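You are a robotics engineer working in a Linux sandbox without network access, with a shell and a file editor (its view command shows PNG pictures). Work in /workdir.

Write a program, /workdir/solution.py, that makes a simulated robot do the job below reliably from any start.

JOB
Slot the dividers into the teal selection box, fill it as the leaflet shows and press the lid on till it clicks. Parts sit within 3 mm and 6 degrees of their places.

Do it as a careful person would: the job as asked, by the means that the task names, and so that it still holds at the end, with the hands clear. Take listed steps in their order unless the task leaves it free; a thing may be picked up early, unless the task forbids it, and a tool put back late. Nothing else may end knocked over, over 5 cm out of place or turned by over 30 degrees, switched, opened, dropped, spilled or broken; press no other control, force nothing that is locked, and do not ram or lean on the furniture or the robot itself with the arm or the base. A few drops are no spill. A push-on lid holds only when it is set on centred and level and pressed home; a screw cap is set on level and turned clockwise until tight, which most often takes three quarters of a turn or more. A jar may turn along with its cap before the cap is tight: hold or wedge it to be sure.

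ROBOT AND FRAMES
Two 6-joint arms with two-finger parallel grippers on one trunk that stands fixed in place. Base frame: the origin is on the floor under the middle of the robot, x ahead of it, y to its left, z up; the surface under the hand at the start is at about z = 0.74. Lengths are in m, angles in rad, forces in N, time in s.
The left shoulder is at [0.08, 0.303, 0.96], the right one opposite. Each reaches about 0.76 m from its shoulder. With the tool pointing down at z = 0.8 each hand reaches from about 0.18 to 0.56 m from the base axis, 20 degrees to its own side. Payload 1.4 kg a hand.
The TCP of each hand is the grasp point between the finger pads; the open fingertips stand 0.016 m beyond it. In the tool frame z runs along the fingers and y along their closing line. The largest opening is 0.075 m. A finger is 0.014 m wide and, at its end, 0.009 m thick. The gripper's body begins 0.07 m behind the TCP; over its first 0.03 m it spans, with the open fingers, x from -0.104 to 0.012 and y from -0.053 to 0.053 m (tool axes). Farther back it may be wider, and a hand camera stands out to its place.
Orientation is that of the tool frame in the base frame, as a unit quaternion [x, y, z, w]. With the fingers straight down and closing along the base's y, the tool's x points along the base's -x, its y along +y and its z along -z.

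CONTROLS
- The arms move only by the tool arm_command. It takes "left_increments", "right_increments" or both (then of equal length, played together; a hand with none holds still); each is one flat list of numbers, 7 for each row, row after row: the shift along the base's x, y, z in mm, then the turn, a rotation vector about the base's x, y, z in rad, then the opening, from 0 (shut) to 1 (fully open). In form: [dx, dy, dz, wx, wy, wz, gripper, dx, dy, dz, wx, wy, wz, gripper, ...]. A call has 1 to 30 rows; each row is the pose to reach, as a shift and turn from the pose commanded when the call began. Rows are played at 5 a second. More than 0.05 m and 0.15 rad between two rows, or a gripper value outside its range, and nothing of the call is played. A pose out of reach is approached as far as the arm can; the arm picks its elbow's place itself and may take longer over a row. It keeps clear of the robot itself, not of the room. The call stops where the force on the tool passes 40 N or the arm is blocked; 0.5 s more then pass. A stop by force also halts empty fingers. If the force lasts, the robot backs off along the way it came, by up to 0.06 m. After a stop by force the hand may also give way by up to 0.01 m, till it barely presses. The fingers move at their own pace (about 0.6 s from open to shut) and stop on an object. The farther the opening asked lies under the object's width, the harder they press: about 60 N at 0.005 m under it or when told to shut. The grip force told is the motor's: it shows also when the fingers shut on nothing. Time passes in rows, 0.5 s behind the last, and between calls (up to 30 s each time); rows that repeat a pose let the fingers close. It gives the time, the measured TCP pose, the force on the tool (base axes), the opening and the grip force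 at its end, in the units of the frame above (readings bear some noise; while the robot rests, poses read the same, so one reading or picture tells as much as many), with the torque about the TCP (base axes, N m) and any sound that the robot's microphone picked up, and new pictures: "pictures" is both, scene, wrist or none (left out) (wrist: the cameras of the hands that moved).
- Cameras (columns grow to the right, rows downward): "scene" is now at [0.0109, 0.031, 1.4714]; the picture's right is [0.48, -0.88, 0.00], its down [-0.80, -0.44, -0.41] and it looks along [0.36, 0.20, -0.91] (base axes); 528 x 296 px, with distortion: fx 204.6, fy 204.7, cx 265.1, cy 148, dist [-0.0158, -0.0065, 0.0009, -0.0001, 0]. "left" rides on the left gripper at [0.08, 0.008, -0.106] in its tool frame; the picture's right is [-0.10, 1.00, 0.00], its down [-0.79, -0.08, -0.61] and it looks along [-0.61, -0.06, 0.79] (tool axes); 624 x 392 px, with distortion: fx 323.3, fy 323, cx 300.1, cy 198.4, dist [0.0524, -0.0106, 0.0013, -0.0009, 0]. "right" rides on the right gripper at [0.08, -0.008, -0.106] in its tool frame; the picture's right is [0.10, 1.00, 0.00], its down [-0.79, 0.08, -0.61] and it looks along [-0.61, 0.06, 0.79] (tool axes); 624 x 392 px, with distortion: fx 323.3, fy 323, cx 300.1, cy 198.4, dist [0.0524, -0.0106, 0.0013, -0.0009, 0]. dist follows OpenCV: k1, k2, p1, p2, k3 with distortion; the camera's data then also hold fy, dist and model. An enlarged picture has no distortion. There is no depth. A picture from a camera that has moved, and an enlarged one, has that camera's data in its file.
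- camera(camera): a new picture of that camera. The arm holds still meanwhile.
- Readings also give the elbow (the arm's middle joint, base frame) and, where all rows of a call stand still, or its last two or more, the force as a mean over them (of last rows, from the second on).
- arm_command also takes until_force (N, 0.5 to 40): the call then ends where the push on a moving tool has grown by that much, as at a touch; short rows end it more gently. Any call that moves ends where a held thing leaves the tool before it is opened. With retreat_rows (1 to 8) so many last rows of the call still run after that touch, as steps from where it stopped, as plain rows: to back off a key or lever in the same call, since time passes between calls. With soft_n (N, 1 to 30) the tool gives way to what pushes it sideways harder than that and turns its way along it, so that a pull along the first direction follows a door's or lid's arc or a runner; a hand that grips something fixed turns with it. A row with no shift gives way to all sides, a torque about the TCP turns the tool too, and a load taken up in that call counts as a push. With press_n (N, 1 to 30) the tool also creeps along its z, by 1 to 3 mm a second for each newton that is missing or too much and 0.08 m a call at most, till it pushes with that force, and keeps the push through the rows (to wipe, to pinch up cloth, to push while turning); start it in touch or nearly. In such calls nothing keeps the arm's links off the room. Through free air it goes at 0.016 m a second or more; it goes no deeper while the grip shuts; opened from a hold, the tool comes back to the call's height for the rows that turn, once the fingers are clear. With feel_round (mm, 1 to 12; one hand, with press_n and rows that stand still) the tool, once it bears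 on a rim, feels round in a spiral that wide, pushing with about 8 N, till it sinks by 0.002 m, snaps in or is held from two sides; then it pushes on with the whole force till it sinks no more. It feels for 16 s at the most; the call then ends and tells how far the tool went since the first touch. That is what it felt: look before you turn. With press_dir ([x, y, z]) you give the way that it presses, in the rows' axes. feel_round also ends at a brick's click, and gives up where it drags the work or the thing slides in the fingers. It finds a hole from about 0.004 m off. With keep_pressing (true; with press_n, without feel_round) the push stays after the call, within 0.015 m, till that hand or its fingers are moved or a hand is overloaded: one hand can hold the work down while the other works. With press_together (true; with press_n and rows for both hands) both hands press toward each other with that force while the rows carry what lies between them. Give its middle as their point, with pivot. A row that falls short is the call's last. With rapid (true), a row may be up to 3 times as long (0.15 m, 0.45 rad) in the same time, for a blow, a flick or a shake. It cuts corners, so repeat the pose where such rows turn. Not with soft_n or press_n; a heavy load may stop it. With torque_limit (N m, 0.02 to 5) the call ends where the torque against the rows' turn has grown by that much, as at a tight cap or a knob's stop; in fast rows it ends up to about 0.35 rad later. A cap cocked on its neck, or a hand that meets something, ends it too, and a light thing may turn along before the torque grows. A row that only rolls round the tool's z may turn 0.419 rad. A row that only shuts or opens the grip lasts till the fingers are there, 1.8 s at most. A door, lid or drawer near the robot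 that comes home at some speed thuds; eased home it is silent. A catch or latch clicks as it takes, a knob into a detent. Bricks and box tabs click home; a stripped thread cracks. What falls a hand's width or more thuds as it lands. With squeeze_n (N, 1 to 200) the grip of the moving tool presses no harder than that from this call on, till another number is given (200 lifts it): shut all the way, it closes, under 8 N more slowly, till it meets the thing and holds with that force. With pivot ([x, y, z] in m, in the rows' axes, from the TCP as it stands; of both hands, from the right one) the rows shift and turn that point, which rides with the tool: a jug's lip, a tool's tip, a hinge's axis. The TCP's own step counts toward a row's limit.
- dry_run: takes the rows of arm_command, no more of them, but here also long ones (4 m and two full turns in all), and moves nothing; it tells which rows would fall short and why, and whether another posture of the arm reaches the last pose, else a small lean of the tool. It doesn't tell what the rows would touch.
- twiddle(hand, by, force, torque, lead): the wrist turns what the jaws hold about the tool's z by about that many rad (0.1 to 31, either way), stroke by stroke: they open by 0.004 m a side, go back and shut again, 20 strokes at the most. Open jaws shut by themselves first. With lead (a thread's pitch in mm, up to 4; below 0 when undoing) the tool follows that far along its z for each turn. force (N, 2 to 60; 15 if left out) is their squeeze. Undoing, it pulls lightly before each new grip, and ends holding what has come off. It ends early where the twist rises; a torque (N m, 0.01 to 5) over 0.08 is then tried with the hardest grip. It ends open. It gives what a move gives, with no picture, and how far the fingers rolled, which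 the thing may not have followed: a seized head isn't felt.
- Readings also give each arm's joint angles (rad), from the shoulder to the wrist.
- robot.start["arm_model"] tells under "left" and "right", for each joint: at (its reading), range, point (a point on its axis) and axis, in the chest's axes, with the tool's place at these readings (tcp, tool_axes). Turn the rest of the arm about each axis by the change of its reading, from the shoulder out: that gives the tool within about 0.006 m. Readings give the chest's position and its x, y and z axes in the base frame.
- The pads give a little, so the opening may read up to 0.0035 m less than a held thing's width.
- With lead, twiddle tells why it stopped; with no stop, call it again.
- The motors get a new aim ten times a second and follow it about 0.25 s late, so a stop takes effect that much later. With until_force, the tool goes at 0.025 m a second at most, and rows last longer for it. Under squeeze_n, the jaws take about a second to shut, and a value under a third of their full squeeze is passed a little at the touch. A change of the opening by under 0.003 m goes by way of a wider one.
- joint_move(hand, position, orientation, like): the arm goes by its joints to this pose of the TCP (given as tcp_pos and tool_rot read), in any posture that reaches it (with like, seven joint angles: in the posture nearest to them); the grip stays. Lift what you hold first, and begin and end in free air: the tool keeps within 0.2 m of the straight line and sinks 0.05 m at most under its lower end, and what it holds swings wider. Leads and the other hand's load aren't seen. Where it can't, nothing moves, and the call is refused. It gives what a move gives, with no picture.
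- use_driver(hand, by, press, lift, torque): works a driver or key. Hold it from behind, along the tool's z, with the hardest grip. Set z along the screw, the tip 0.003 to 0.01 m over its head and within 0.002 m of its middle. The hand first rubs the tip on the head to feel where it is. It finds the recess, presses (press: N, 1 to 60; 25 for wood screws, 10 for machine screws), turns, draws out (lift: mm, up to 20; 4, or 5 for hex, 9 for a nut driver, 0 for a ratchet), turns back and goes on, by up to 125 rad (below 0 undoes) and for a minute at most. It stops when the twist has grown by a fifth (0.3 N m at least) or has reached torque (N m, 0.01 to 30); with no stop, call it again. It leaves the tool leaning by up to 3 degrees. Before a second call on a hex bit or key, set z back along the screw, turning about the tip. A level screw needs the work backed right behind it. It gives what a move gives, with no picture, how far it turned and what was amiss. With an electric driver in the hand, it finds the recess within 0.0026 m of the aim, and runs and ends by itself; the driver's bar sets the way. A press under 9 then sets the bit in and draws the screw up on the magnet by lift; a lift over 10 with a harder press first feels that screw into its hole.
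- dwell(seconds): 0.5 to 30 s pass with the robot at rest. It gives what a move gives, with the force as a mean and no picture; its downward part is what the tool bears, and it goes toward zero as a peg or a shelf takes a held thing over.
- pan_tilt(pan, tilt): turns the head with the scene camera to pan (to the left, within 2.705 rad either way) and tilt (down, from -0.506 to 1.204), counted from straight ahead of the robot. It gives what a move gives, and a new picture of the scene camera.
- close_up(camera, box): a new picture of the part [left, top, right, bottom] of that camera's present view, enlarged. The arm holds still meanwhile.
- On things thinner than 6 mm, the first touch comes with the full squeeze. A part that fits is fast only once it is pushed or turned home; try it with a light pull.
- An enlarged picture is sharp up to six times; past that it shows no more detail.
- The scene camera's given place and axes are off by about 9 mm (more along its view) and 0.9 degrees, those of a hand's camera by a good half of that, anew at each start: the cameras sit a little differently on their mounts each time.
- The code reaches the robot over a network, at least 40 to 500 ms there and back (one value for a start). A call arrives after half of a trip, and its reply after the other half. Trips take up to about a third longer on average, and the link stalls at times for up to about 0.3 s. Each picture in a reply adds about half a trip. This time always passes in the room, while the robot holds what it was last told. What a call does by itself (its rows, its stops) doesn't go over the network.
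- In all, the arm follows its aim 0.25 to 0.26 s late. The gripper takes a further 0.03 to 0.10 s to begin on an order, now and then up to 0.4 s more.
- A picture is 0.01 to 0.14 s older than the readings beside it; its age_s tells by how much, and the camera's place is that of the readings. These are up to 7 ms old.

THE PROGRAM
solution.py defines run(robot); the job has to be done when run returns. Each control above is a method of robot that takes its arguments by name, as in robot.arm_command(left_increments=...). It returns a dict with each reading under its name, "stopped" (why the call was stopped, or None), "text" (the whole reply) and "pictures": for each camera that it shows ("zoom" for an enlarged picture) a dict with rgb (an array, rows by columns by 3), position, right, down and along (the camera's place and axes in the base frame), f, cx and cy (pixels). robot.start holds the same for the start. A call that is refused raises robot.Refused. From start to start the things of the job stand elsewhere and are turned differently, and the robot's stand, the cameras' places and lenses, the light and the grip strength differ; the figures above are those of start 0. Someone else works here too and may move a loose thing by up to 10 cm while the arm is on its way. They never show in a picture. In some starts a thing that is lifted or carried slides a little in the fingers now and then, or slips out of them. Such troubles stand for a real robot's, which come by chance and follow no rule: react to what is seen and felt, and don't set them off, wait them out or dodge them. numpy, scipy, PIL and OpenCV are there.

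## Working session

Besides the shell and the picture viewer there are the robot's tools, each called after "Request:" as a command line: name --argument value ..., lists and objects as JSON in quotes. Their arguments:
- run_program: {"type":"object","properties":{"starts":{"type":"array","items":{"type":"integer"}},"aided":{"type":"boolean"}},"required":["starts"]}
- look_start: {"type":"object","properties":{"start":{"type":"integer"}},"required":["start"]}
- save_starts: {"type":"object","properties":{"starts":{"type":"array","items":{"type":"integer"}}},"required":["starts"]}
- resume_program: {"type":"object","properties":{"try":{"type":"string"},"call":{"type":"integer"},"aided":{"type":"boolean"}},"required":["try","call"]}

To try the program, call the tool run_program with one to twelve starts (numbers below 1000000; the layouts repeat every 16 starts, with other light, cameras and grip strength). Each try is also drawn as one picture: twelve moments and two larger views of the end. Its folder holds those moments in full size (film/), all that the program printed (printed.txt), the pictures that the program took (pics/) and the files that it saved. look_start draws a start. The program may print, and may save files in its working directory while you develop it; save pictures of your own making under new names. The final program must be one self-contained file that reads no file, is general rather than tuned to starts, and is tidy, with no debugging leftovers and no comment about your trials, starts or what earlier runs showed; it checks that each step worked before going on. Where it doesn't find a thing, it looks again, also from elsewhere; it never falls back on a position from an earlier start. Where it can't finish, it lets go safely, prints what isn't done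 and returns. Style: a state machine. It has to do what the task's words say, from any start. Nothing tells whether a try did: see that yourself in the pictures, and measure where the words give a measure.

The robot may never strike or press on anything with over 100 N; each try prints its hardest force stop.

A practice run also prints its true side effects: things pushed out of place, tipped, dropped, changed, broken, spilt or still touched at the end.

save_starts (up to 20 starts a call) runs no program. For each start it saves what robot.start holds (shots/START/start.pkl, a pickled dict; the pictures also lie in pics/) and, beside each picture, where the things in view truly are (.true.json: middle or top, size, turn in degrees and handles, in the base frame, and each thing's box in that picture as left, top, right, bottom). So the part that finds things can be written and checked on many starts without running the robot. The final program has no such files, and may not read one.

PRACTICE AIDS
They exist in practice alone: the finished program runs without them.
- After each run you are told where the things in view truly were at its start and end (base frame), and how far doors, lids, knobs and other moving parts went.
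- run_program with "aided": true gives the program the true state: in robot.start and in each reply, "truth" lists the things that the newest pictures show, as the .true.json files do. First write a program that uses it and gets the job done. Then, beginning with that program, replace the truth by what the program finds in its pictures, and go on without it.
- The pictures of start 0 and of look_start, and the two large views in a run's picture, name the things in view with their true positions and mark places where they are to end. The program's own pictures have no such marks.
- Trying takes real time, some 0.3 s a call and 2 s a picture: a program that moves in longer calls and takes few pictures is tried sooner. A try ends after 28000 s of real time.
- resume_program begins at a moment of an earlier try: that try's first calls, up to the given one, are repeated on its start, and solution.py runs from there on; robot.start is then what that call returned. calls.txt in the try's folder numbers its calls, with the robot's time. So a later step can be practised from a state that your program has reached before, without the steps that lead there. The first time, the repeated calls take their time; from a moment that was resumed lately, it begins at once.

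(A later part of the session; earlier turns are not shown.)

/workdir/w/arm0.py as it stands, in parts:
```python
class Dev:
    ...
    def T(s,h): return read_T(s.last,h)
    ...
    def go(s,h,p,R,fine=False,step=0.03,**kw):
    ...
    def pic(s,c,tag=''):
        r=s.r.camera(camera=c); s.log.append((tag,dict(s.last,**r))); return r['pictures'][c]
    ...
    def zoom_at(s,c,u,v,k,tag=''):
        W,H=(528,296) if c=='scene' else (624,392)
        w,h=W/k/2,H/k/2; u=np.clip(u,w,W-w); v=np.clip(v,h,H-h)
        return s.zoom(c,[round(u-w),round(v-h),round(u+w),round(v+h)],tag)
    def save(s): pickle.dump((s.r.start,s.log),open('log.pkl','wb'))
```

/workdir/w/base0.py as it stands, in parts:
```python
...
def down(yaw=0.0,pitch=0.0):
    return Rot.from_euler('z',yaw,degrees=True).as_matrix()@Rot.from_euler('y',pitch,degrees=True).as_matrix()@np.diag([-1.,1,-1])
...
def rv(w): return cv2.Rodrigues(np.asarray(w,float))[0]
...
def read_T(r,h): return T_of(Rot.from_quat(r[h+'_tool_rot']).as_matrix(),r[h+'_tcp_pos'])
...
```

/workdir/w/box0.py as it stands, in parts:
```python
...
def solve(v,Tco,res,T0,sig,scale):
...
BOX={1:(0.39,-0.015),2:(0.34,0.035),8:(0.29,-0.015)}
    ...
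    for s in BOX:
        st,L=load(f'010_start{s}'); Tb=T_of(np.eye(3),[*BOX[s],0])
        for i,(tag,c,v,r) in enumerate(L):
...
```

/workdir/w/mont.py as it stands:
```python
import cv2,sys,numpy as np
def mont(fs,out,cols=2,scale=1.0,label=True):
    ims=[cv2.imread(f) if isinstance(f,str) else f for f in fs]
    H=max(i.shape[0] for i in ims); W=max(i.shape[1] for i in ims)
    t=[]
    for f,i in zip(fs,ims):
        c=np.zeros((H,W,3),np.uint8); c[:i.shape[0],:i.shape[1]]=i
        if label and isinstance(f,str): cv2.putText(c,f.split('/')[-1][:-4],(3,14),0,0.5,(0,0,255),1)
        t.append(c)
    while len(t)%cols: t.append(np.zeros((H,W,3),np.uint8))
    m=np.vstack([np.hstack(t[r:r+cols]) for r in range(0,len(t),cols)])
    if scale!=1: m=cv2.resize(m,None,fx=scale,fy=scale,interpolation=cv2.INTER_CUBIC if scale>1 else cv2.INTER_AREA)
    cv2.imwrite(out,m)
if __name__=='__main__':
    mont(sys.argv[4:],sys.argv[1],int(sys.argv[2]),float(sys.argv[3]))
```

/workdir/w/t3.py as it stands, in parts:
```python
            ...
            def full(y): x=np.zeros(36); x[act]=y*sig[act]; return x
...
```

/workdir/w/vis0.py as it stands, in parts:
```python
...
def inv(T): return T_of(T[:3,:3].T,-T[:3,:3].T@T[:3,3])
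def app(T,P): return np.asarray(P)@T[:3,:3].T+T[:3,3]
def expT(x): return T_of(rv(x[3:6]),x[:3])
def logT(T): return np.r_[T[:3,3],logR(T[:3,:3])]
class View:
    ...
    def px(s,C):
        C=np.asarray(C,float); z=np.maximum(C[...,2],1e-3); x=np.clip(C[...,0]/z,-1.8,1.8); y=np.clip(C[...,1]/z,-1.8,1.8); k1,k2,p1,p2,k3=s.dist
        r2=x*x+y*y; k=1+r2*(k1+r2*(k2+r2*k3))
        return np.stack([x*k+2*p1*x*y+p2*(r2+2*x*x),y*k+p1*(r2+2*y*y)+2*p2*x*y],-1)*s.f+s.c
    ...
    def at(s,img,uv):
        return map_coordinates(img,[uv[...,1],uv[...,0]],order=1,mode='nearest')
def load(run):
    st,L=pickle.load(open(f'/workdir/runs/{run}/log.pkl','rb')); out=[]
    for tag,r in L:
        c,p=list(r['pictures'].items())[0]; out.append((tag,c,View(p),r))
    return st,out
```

```bash
cd /workdir
cat w/base0.py w/arm0.py > solution.py; cat >> solution.py <<'E'
def look(eye_dir,target,dist,roll=0):
    a=np.array(eye_dir,float); a/=np.linalg.norm(a)
def run(robot):
    x=Dev(robot); x.quiet=False
    x.go('right',[0.36,-0.10,0.93],down(0),g=0.53)
    x.go('left',[0.36,0.13,0.94],down(-90)@rv([0,np.radians(-40),0]).T if False else down(-90,-42),fine=True)
    def shots():
        p=x.pic('left'); u,v=px(p,x.T('right')[:3,3]+[0,0,0.02]); x.zoom_at('left',u,v,2.5); u,v=px(p,x.T('right')[:3,3]); x.zoom_at('left',u,v,5)
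    x.go('right',[0.36,-0.08,0.85],down(0),fine=True)
    shots()
    x.go('right',[0.36,-0.08,0.85],down(90),fine=True)
    shots()
    x.go('right',[0.36,-0.08,0.85],down(90),fine=True,g=0.0)
    shots()
    x.save()
E
```

```text
(no output)
```

Request:
run_program --starts '[0]'

```text
start 0: the program ran to its end; ended at 23 s after 14 calls; force stops 0; side effects: none; picture: runs/011_start0/film.png
truly, at the start (base frame, m): 
truly, at the end (base frame, m): 
go right [ 0.36 -0.1   0.93] err [-1.3 -2.  -1.5] [-1.5  0.7 -0.7] q [0.53 0.5  1.4  1.25 1.57 0.53]
go left [0.36 0.13 0.94] err [-2.2 -1.3 -3.8] [ 0.1  0.5 -0. ] q [ 0.3   0.11  1.93  0.84  0.88 -1.18]
go right [ 0.36 -0.08  0.85] err [-0.4 -0.1 -1.5] [-0.1  0.1  0. ] q [0.57 0.61 1.55 0.98 1.57 0.57]
go right [ 0.36 -0.08  0.85] err [-0.9 -2.8 -1.7] [-0.4  0.2  0. ] q [ 0.72  0.58  1.6   0.96  1.57 -0.85]
go right [ 0.36 -0.08  0.85] err [ 1.6 -0.4  0.3] [ 0.2 -0.4  0.1] q [ 0.72  0.58  1.6   0.96  1.57 -0.85]
```

```bash
cd /workdir/runs/011_start0/pics; python3 /workdir/w/mont.py /workdir/w/a.png 3 1 $(ls *.png | grep -v 000_ | head -10)
```

```text
(no output)
```

View /workdir/w/a.png

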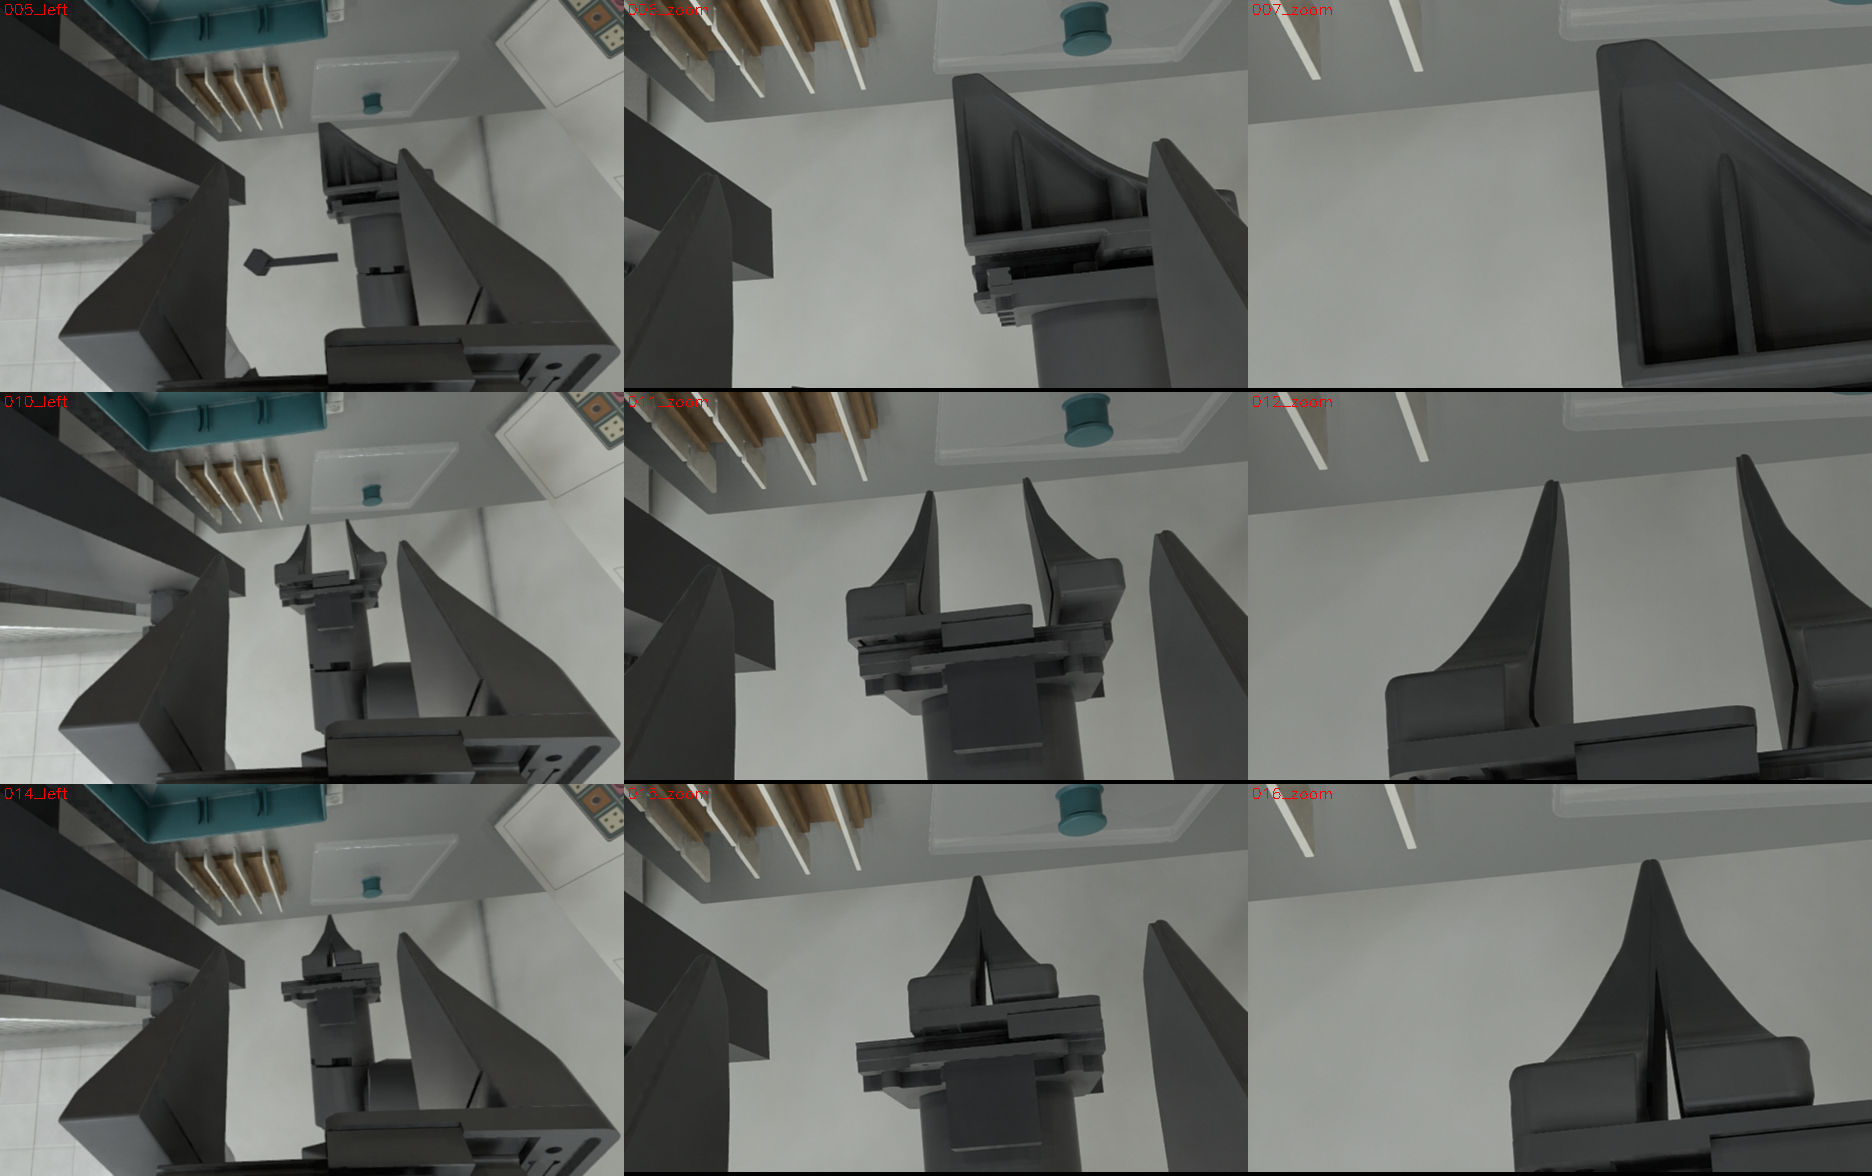

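```bash
cd /workdir/w; cat > t4.py <<'E'
from box0 import *
from mont import mont
st,L=load('010_start2'); ims=[]
for t,c,v,r in L:
    if t=='finger' and c=='right':
        print(r['right_grip_width']); ims.append(cv2.resize(np.clip(v.rgb[110:392,20:600,::-1]*1.5,0,255).astype(np.uint8),None,fx=1.6,fy=1.6,interpolation=cv2.INTER_CUBIC))
mont([ims[i] for i in (4,1,2,3)],'a.png',2,1)
E
python3 t4.py
```

```text
0.0558
0.037
0.0187
0.0
0.0752
```

View /workdir/w/a.png

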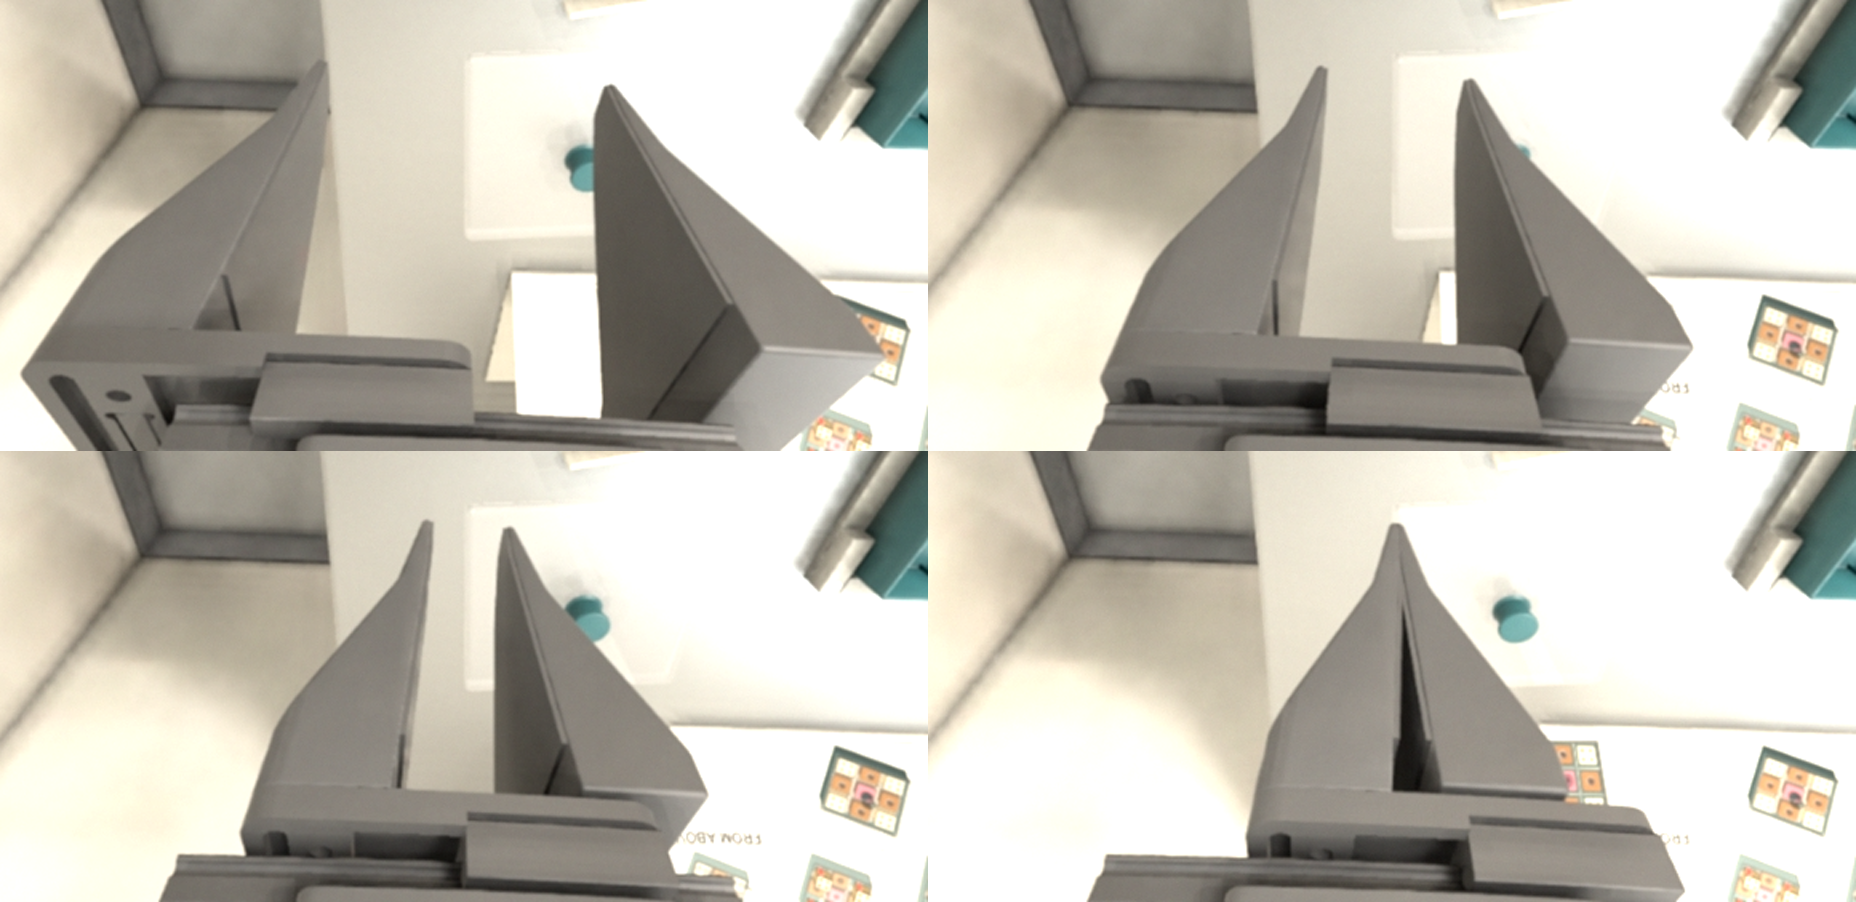

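```bash
cd /workdir/w; cat > t5.py <<'E'
from box0 import *
from mont import mont
from scipy.optimize import least_squares
np.set_printoptions(precision=2,linewidth=200)
data=[]; cams=[]
for s in BOX:
    st,L=load(f'010_start{s}')
    for h in('left','right'):
        M=expT(np.mean([logT(inv(read_T(r,h))@v.T) for t,c,v,r in L if c==h],0)); cams.append(M)
        if s==1: print(h,repr(np.round(logT(M),4).tolist()),M)
        for t,c,v,r in L:
            if t=='finger' and c==h: data.append([len(cams)-1,v,r[h+'_grip_width']])
        for t,c,v,r in [x for x in L if x[1]==h][2:12:5]: data.append([len(cams)-1,v,0.075])
ZO=np.array([14,8,2,-2,-6,-14,-24,-36.]); ZI=np.array([15,8,0,-10,-20,-30,-40.])
yo=np.interp(-ZO,[-16,2,36],[2.2,7,24]); xi=-6-(16-ZI)*1.07; yi=(16-ZI)*0.03
x=np.r_[yo,xi,yi,1.0,np.zeros(36),np.zeros(len(data))]; x0=x.copy()
sig=np.r_[[5]*8,[5]*7,[2]*7,1,np.tile([4,4,4,9,9,9],6),[0.25]*len(data)]; sig[8]=0.5
def marks(x,w):
    yo,xi,yi,yt=x[:8],x[8:15],x[15:22],x[22]; out=[]
    for sg in(-1,1):
        z=np.linspace(13,-35,25); P=np.c_[np.full(25,6.),sg*(w/2+np.interp(-z,-ZO,yo)),z]; out.append((P,np.gradient(P,axis=0),np.tile([0,sg,0],(25,1))))
        z=np.linspace(13,-39,18); P=np.c_[np.interp(-z,-ZI,xi),sg*(w/2+np.interp(-z,-ZI,yi)),z]; out.append((P,np.gradient(P,axis=0),np.tile([0,-sg,0],(18,1))))
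        out.append((np.array([[6,sg*(w/2+yt),16.]]*4),np.array([[0,1,0.]]*4),np.array([[0,0,1.]]*4)))
    return [np.concatenate(a)/1000 for a in zip(*out)]
def proj(x,i):
    ci,v,w=data[i]; T=inv(cams[ci]@expT(x[23+6*ci:29+6*ci]/1000)); P,t,o=marks(x,w*1000+x[59+i]); return v,T,P,t,o
# start from the tips
for ci in range(6):
    i=[k for k,d in enumerate(data) if d[0]==ci][4]; best=None
    v=data[i][1]; gx=cv2.Sobel(cv2.GaussianBlur(v.grey,(0,0),2),cv2.CV_32F,1,0)
    for dx in np.arange(-9,9.1,1):
      for dy in np.arange(-9,9.1,1):
        for dz in np.arange(-10,10.1,2):
            T=inv(cams[ci]@expT(np.r_[dx,dy,dz,0,0,0]/1000))
            if best is None: P,t,o=marks(x,75)
            sc=np.sum(np.clip(v.at(gx,v.px(app(T,P)))*np.sign(o[:,1]),-20,60))
            if best is None or sc>best[0]: best=(sc,dx,dy,dz)
    x[23+6*ci:26+6*ci]=best[1:]
for reach in (10,6,4,3,2):
    obs=[]
    for i in range(len(data)):
        v,T,P,t,o=proj(x,i); uv=v.px(app(T,P)); tt=v.px(app(T,P+t*0.1))-uv; tt/=np.linalg.norm(tt,axis=1)[:,None]
        nn=np.c_[tt[:,1],-tt[:,0]]; nn*=np.sign(np.sum(nn*(v.px(app(T,P+o))-uv),1))[:,None]
        s=np.arange(-reach-4,reach+4.1,0.5); g=uv[:,None]+s[None,:,None]*nn[:,None]
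        resp=np.linalg.norm([gaussian_filter1d(v.at(v.rgb[...,c],g),1.4,axis=1,order=1)*2 for c in range(3)],axis=0); resp[:,:8]=0; resp[:,-8:]=0
        k=np.clip(resp.argmax(1),1,len(s)-2); j=np.arange(len(P)); a,b,c=resp[j,k-1],resp[j,k],resp[j,k+1]
        hit=uv+(s[k]+0.25*(a-c)/np.minimum(a-2*b+c,-1e-6))[:,None]*nn; ok=(b>14)&(k>8)&(k<len(s)-9)&(uv[:,1]<310)
        eye=inv(T)[:3,3]; inner=(o[:,1]*P[:,1]<0); ok&=~inner|((np.abs(P[:,1])-np.sign(P[:,1])*eye[1]>0.012)&(data[i][2]>0.03))
        obs.append((hit,nn,ok))
    def F(x):
        e=[]
        for i,(hit,nn,ok) in enumerate(obs):
            v,T,P,t,o=proj(x,i); e.append(np.sum((v.px(app(T,P))-hit)*nn,1)[ok])
        return np.concatenate(e)
    for it in range(3):
        e=F(x); J=np.array([(F(x+d*1e-2)-e)/1e-2 for d in np.eye(len(x))]).T; sc=max(reach/5,0.4); w=1/(1+(e/sc)**2)/sc**2/4
        x-=np.linalg.solve(J.T@(J*w[:,None])+np.diag(1/sig**2),J.T@(w*e)+(x-x0)/sig**2)
    print(reach,len(e),np.median(np.abs(F(x))))
print('yo',x[:8]);print('xi',x[8:15]);print('yi',x[15:22],x[22]);print(x[23:59].reshape(6,6));print(x[59:].reshape(6,-1))
ims=[]
for i in (1,4,5,15,25,40):
    v,T,P,t,o=proj(x,i); im=v.rgb[...,::-1].astype(np.uint8).copy()
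    for p,ok in zip(v.px(app(T,P)),obs[i][2]): cv2.circle(im,tuple(np.round(p).astype(int).tolist()),1,(0,255,0) if ok else (0,0,255),-1)
    ims.append(im[120:340])
mont(ims,'a.png',3,1)
pickle.dump([cams[c]@expT(x[23+6*c:29+6*c]/1000) for c in range(6)],open('cams.pkl','wb'))
E
time python3 t5.py
```

```text
left [0.0792, 0.0075, -0.1044, -0.496, -0.5478, 1.6029] [[-0.1  -0.79 -0.61  0.08]
 [ 1.   -0.08 -0.06  0.01]
 [ 0.   -0.61  0.79 -0.1 ]
 [ 0.    0.    0.    1.  ]]
right [0.0793, -0.0085, -0.107, -0.5341, -0.4844, 1.4148] [[ 0.1  -0.79 -0.61  0.08]
 [ 1.    0.08  0.06 -0.01]
 [ 0.   -0.61  0.79 -0.11]
 [ 0.    0.    0.    1.  ]]
10 2645 0.3331081365325055
6 2872 0.25712366868447567
4 2897 0.19224319879006935
3 2887 0.15261427548798
2 2878 0.12340040487418502
yo [ 2.48  3.53  4.58  5.32  5.81  8.   12.27 17.2 ]
xi [ -7.01 -12.88 -19.94 -29.47 -38.13 -51.42 -65.92]
yi [-0.31 -0.42 -0.31  0.43  0.94  2.39  1.68] 1.0098023202185349
[[-3.57 -2.07 -0.72  2.65  7.98 -0.81]
 [-2.64 -3.68 -2.49  0.66  1.44 -3.9 ]
 [ 2.05  2.26  5.72  4.97  1.65 -0.85]
 [-5.59  1.25  5.02 -2.24  1.8   4.31]
 [-0.35  4.56 -4.53  1.38  7.1  -4.78]
 [-2.27 -4.63  0.53 14.91 -1.76  2.04]]
[[ 0.09  0.58  0.65 -0.84 -0.14 -0.17 -0.24]
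 [ 0.08  0.37  0.59 -0.8  -0.21 -0.07 -0.07]
 [ 0.29  0.52  0.65 -0.79 -0.43 -0.09 -0.09]
 [ 0.29  0.41  0.81 -0.77 -0.29 -0.11 -0.15]
 [ 0.09  0.3   0.63 -0.66 -0.16 -0.13 -0.15]
 [ 0.15  0.39  0.82 -0.8  -0.14 -0.21 -0.22]]
real	1m38.152s
user	1m36.217s
sys	0m1.876s
```

View /workdir/w/a.png

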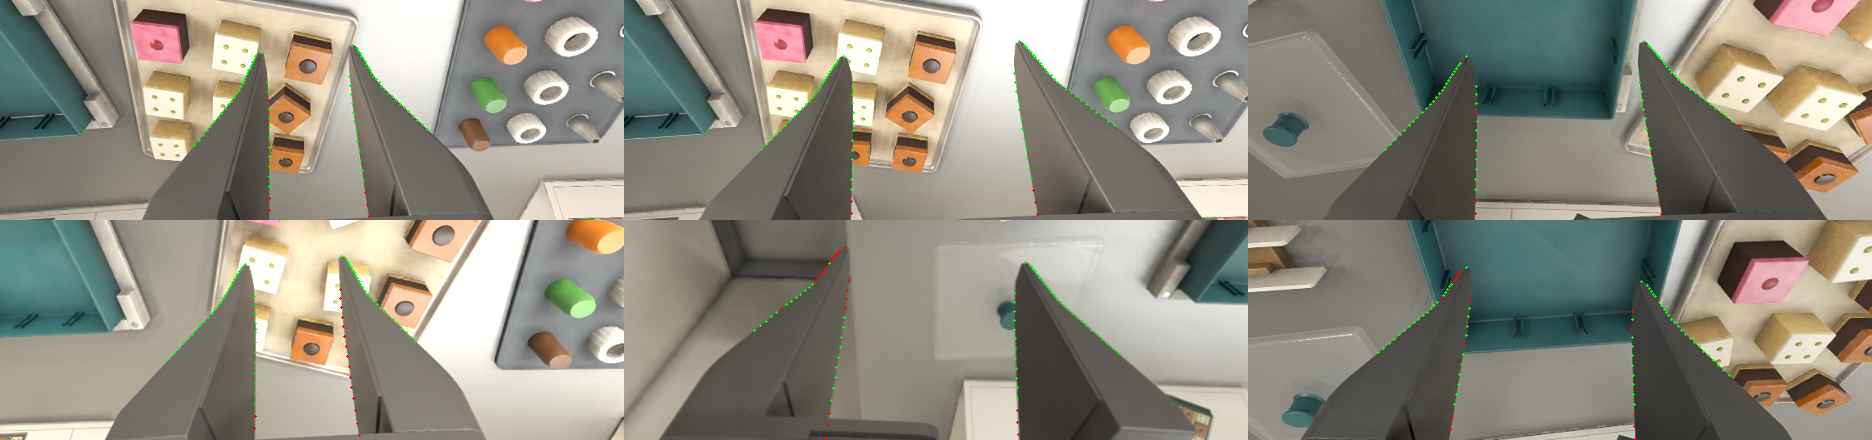

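```bash
cd /workdir; ls; ls w runs; wc -l w/*.py; cat w/base0.py; cat w/arm0.py
```

```text
pics
runs
shots
solution.py
start0
w
runs:
001_start0
003_start14
004_start1
005_start1
005_start2
006_start0
006_start3
007_start0
007_start3
008_start1
009_start1
010_start1
010_start2
010_start8
011_start0

w:
D.pkl
D2.pkl
D3.pkl
a.png
an1.py
an2.py
arm0.py
b.png
base0.py
box0.py
cams.pkl
kin0.py
lib0.py
m.py
mont.py
ov0.png
ov1.png
t1.py
t2.py
t3.py
t4.py
t5.py
vis0.py
    9 w/an1.py
   12 w/an2.py
   44 w/arm0.py
   67 w/base0.py
   90 w/box0.py
   30 w/kin0.py
   37 w/lib0.py
    7 w/m.py
   15 w/mont.py
    9 w/t1.py
   39 w/t2.py
   30 w/t3.py
    7 w/t4.py
   66 w/t5.py
   27 w/vis0.py
  489 total
import numpy as np, json, pickle, cv2
from scipy.spatial.transform import Rotation as Rot
np.set_printoptions(precision=4,suppress=True,linewidth=160)
def down(yaw=0.0,pitch=0.0):
    return Rot.from_euler('z',yaw,degrees=True).as_matrix()@Rot.from_euler('y',pitch,degrees=True).as_matrix()@np.diag([-1.,1,-1])
class X:
    def __init__(s,robot):
        s.r=robot; s.last=robot.start; s.g={'left':1.0,'right':1.0}; s.log=[]
    def keep(s,r,tag=''):
        s.last=r; s.log.append((tag,r)); return r
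    def pose(s,h):
        return np.array(s.last[h+'_tcp_pos']),Rot.from_quat(s.last[h+'_tool_rot']).as_matrix()
    def rel(s,h,d,w=(0,0,0),g=None,n=None,hold=0,**kw):
        d=np.array(d,float); w=np.array(w,float)
        if g is not None: s.g[h]=g
        n=n or max(1,int(np.ceil(max(np.linalg.norm(d)/0.03,np.linalg.norm(w)/0.12))))
        rows=[]
        for k in list(range(1,n+1))+[n]*hold:
            rows+=list(d*1000*k/n)+list(w*k/n)+[s.g[h]]
        kw.setdefault('pictures','none')
        return s.keep(s.r.arm_command(**{h+'_increments':[float(x) for x in rows]},**kw))
    def go(s,h,p,R,it=2,**kw):
        for i in range(it):
            p0,R0=s.pose(h)
            r=s.rel(h,np.array(p)-p0,Rot.from_matrix(R@R0.T).as_rotvec(),**kw)
            p0,R0=s.pose(h)
            print('go',h,'err mm',(p0-p)*1000,'deg',np.degrees(Rot.from_matrix(R0@R.T).as_rotvec()),r['stopped'],r[h+'_contact_force'])
        return r
    def pic(s,c,tag=''):
        r=s.r.camera(camera=c); s.log.append((tag,dict(s.last,**r))); return r['pictures'][c]
    def zoom(s,c,box,tag=''):
        r=s.r.close_up(camera=c,box=[int(b) for b in box]); s.log.append((tag,dict(s.last,**r))); return r['pictures']['zoom']
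    def save(s):
        pickle.dump([(t,r) for t,r in s.log],open('log.pkl','wb'))
def px(p,P):
    d=np.array(P)-p['position']; z=d@p['along']
    return p['cx']+p['f']*(d@p['right'])/z, p['cy']+p['f']*(d@p['down'])/z
JOINTS=[0,1,3,4,5,6]
def T_of(R,p):
    T=np.eye(4); T[:3,:3]=R; T[:3,3]=p; return T
def rv(w): return cv2.Rodrigues(np.asarray(w,float))[0]
def logR(R): return Rot.from_matrix(R).as_rotvec()
class Kin:
    def __init__(s,start,h):
        m=start['arm_model'][h]; c=np.array(start['chest position'])
        s.q0=np.array(m['at'])[JOINTS]; s.P=np.array(m['point'])[JOINTS]+c
        A=np.array(m['axis'])[JOINTS]; s.A=A/np.linalg.norm(A,axis=1)[:,None]
        s.rng=np.array(m['range'])[JOINTS]
        s.T0=T_of(Rot.from_matrix(np.array(m['tool_axes']).T).as_matrix(),np.array(m['tcp'])+c)
    def fk(s,q,jac=False):
        T=np.eye(4); ax=[]; pt=[]
        for i in range(6):
            ax.append(T[:3,:3]@s.A[i]); pt.append(T[:3,:3]@s.P[i]+T[:3,3])
            R=rv(s.A[i]*(q[i]-s.q0[i])); T=T@T_of(R,s.P[i]-R@s.P[i])
        T=T@s.T0
        if not jac: return T
        ax=np.array(ax); pt=np.array(pt)
        return T,np.vstack([np.cross(ax,T[:3,3]-pt).T,ax.T])
    def ik(s,T,q):
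        q=np.array(q,float)
        for i in range(40):
            F,J=s.fk(q,True); e=np.r_[T[:3,3]-F[:3,3],logR(T[:3,:3]@F[:3,:3].T)]
            if np.abs(e).max()<1e-7: break
            dq=np.linalg.solve(J.T@J+1e-6*np.eye(6),J.T@e); q+=dq*min(1,0.3/np.abs(dq).max())
        return q
def read_T(r,h): return T_of(Rot.from_quat(r[h+'_tool_rot']).as_matrix(),r[h+'_tcp_pos'])
def read_q(r,h): return np.array(r[h+'_joint angles'])[JOINTS]
class Dev:
    quiet=True
    def __init__(s,robot):
        s.r=robot; s.last=dict(robot.start); s.log=[]
        st=robot.start
        s.K={h:Kin(st,h) for h in('left','right')}
        s.qc={h:s.K[h].q0.copy() for h in s.K}; s.g={h:1.0 for h in s.K}
    def T(s,h): return read_T(s.last,h)
    def cmd(s,h,qs,g=None,**kw):
        K=s.K[h]
        if g is not None: s.g[h]=g
        for i in range(0,len(qs),30):
            T0=K.fk(s.qc[h]); rows=[]
            for q in qs[i:i+30]:
                T=K.fk(q); rows+=list((T[:3,3]-T0[:3,3])*1000)+list(logR(T[:3,:3]@T0[:3,:3].T))+[s.g[h]]
            r=s.r.arm_command(**{h+'_increments':[float(v) for v in rows]},pictures='none',**kw)
            s.qc[h]=np.array(q); s.last.update(r)
            extra=[l for l in r['text'].split('\n') if not l.startswith(('left_','right_','chest','head','clock','left joints','right joints'))]
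            if extra or r['stopped']: print('  !',r['stopped'],extra)
        return r
    def line(s,h,T,step=0.03):
        K=s.K[h]; q=s.qc[h]; T0=K.fk(q); w=logR(T[:3,:3]@T0[:3,:3].T); d=T[:3,3]-T0[:3,3]
        n=max(1,int(np.ceil(max(np.linalg.norm(d)/step,np.linalg.norm(w)/0.12)))); qs=[]
        for k in range(1,n+1):
            q=K.ik(T_of(rv(w*k/n)@T0[:3,:3],T0[:3,3]+d*k/n),q); qs.append(q)
        return qs
    def go(s,h,p,R,fine=False,step=0.03,**kw):
        T=T_of(R,p); qs=s.line(h,T,step); qt=qs[-1]
        if fine:
            d=np.array([8.5,26,20,24,20,14])*1e-3
            qs+=[qt+d*(-1)**k*(1.7-0.9*k/6) for k in range(6) for _ in range(2)]+[qt]
            kw['rapid']=True
        r=s.cmd(h,qs+[qt],**kw)
        M=s.T(h); s.quiet or print('go',h,np.round(p,3),'err',np.round((M[:3,3]-p)*1000,1),np.round(np.degrees(logR(M[:3,:3]@R.T)),1),'q',np.round(qt,2))
        return r
    def pic(s,c,tag=''):
        r=s.r.camera(camera=c); s.log.append((tag,dict(s.last,**r))); return r['pictures'][c]
    def zoom(s,c,box,tag=''):
        r=s.r.close_up(camera=c,box=[int(b) for b in box]); s.log.append((tag,dict(s.last,**r))); return r['pictures']['zoom']
    def zoom_at(s,c,u,v,k,tag=''):
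        W,H=(528,296) if c=='scene' else (624,392)
        w,h=W/k/2,H/k/2; u=np.clip(u,w,W-w); v=np.clip(v,h,H-h)
        return s.zoom(c,[round(u-w),round(v-h),round(u+w),round(v+h)],tag)
    def save(s): pickle.dump((s.r.start,s.log),open('log.pkl','wb'))
```

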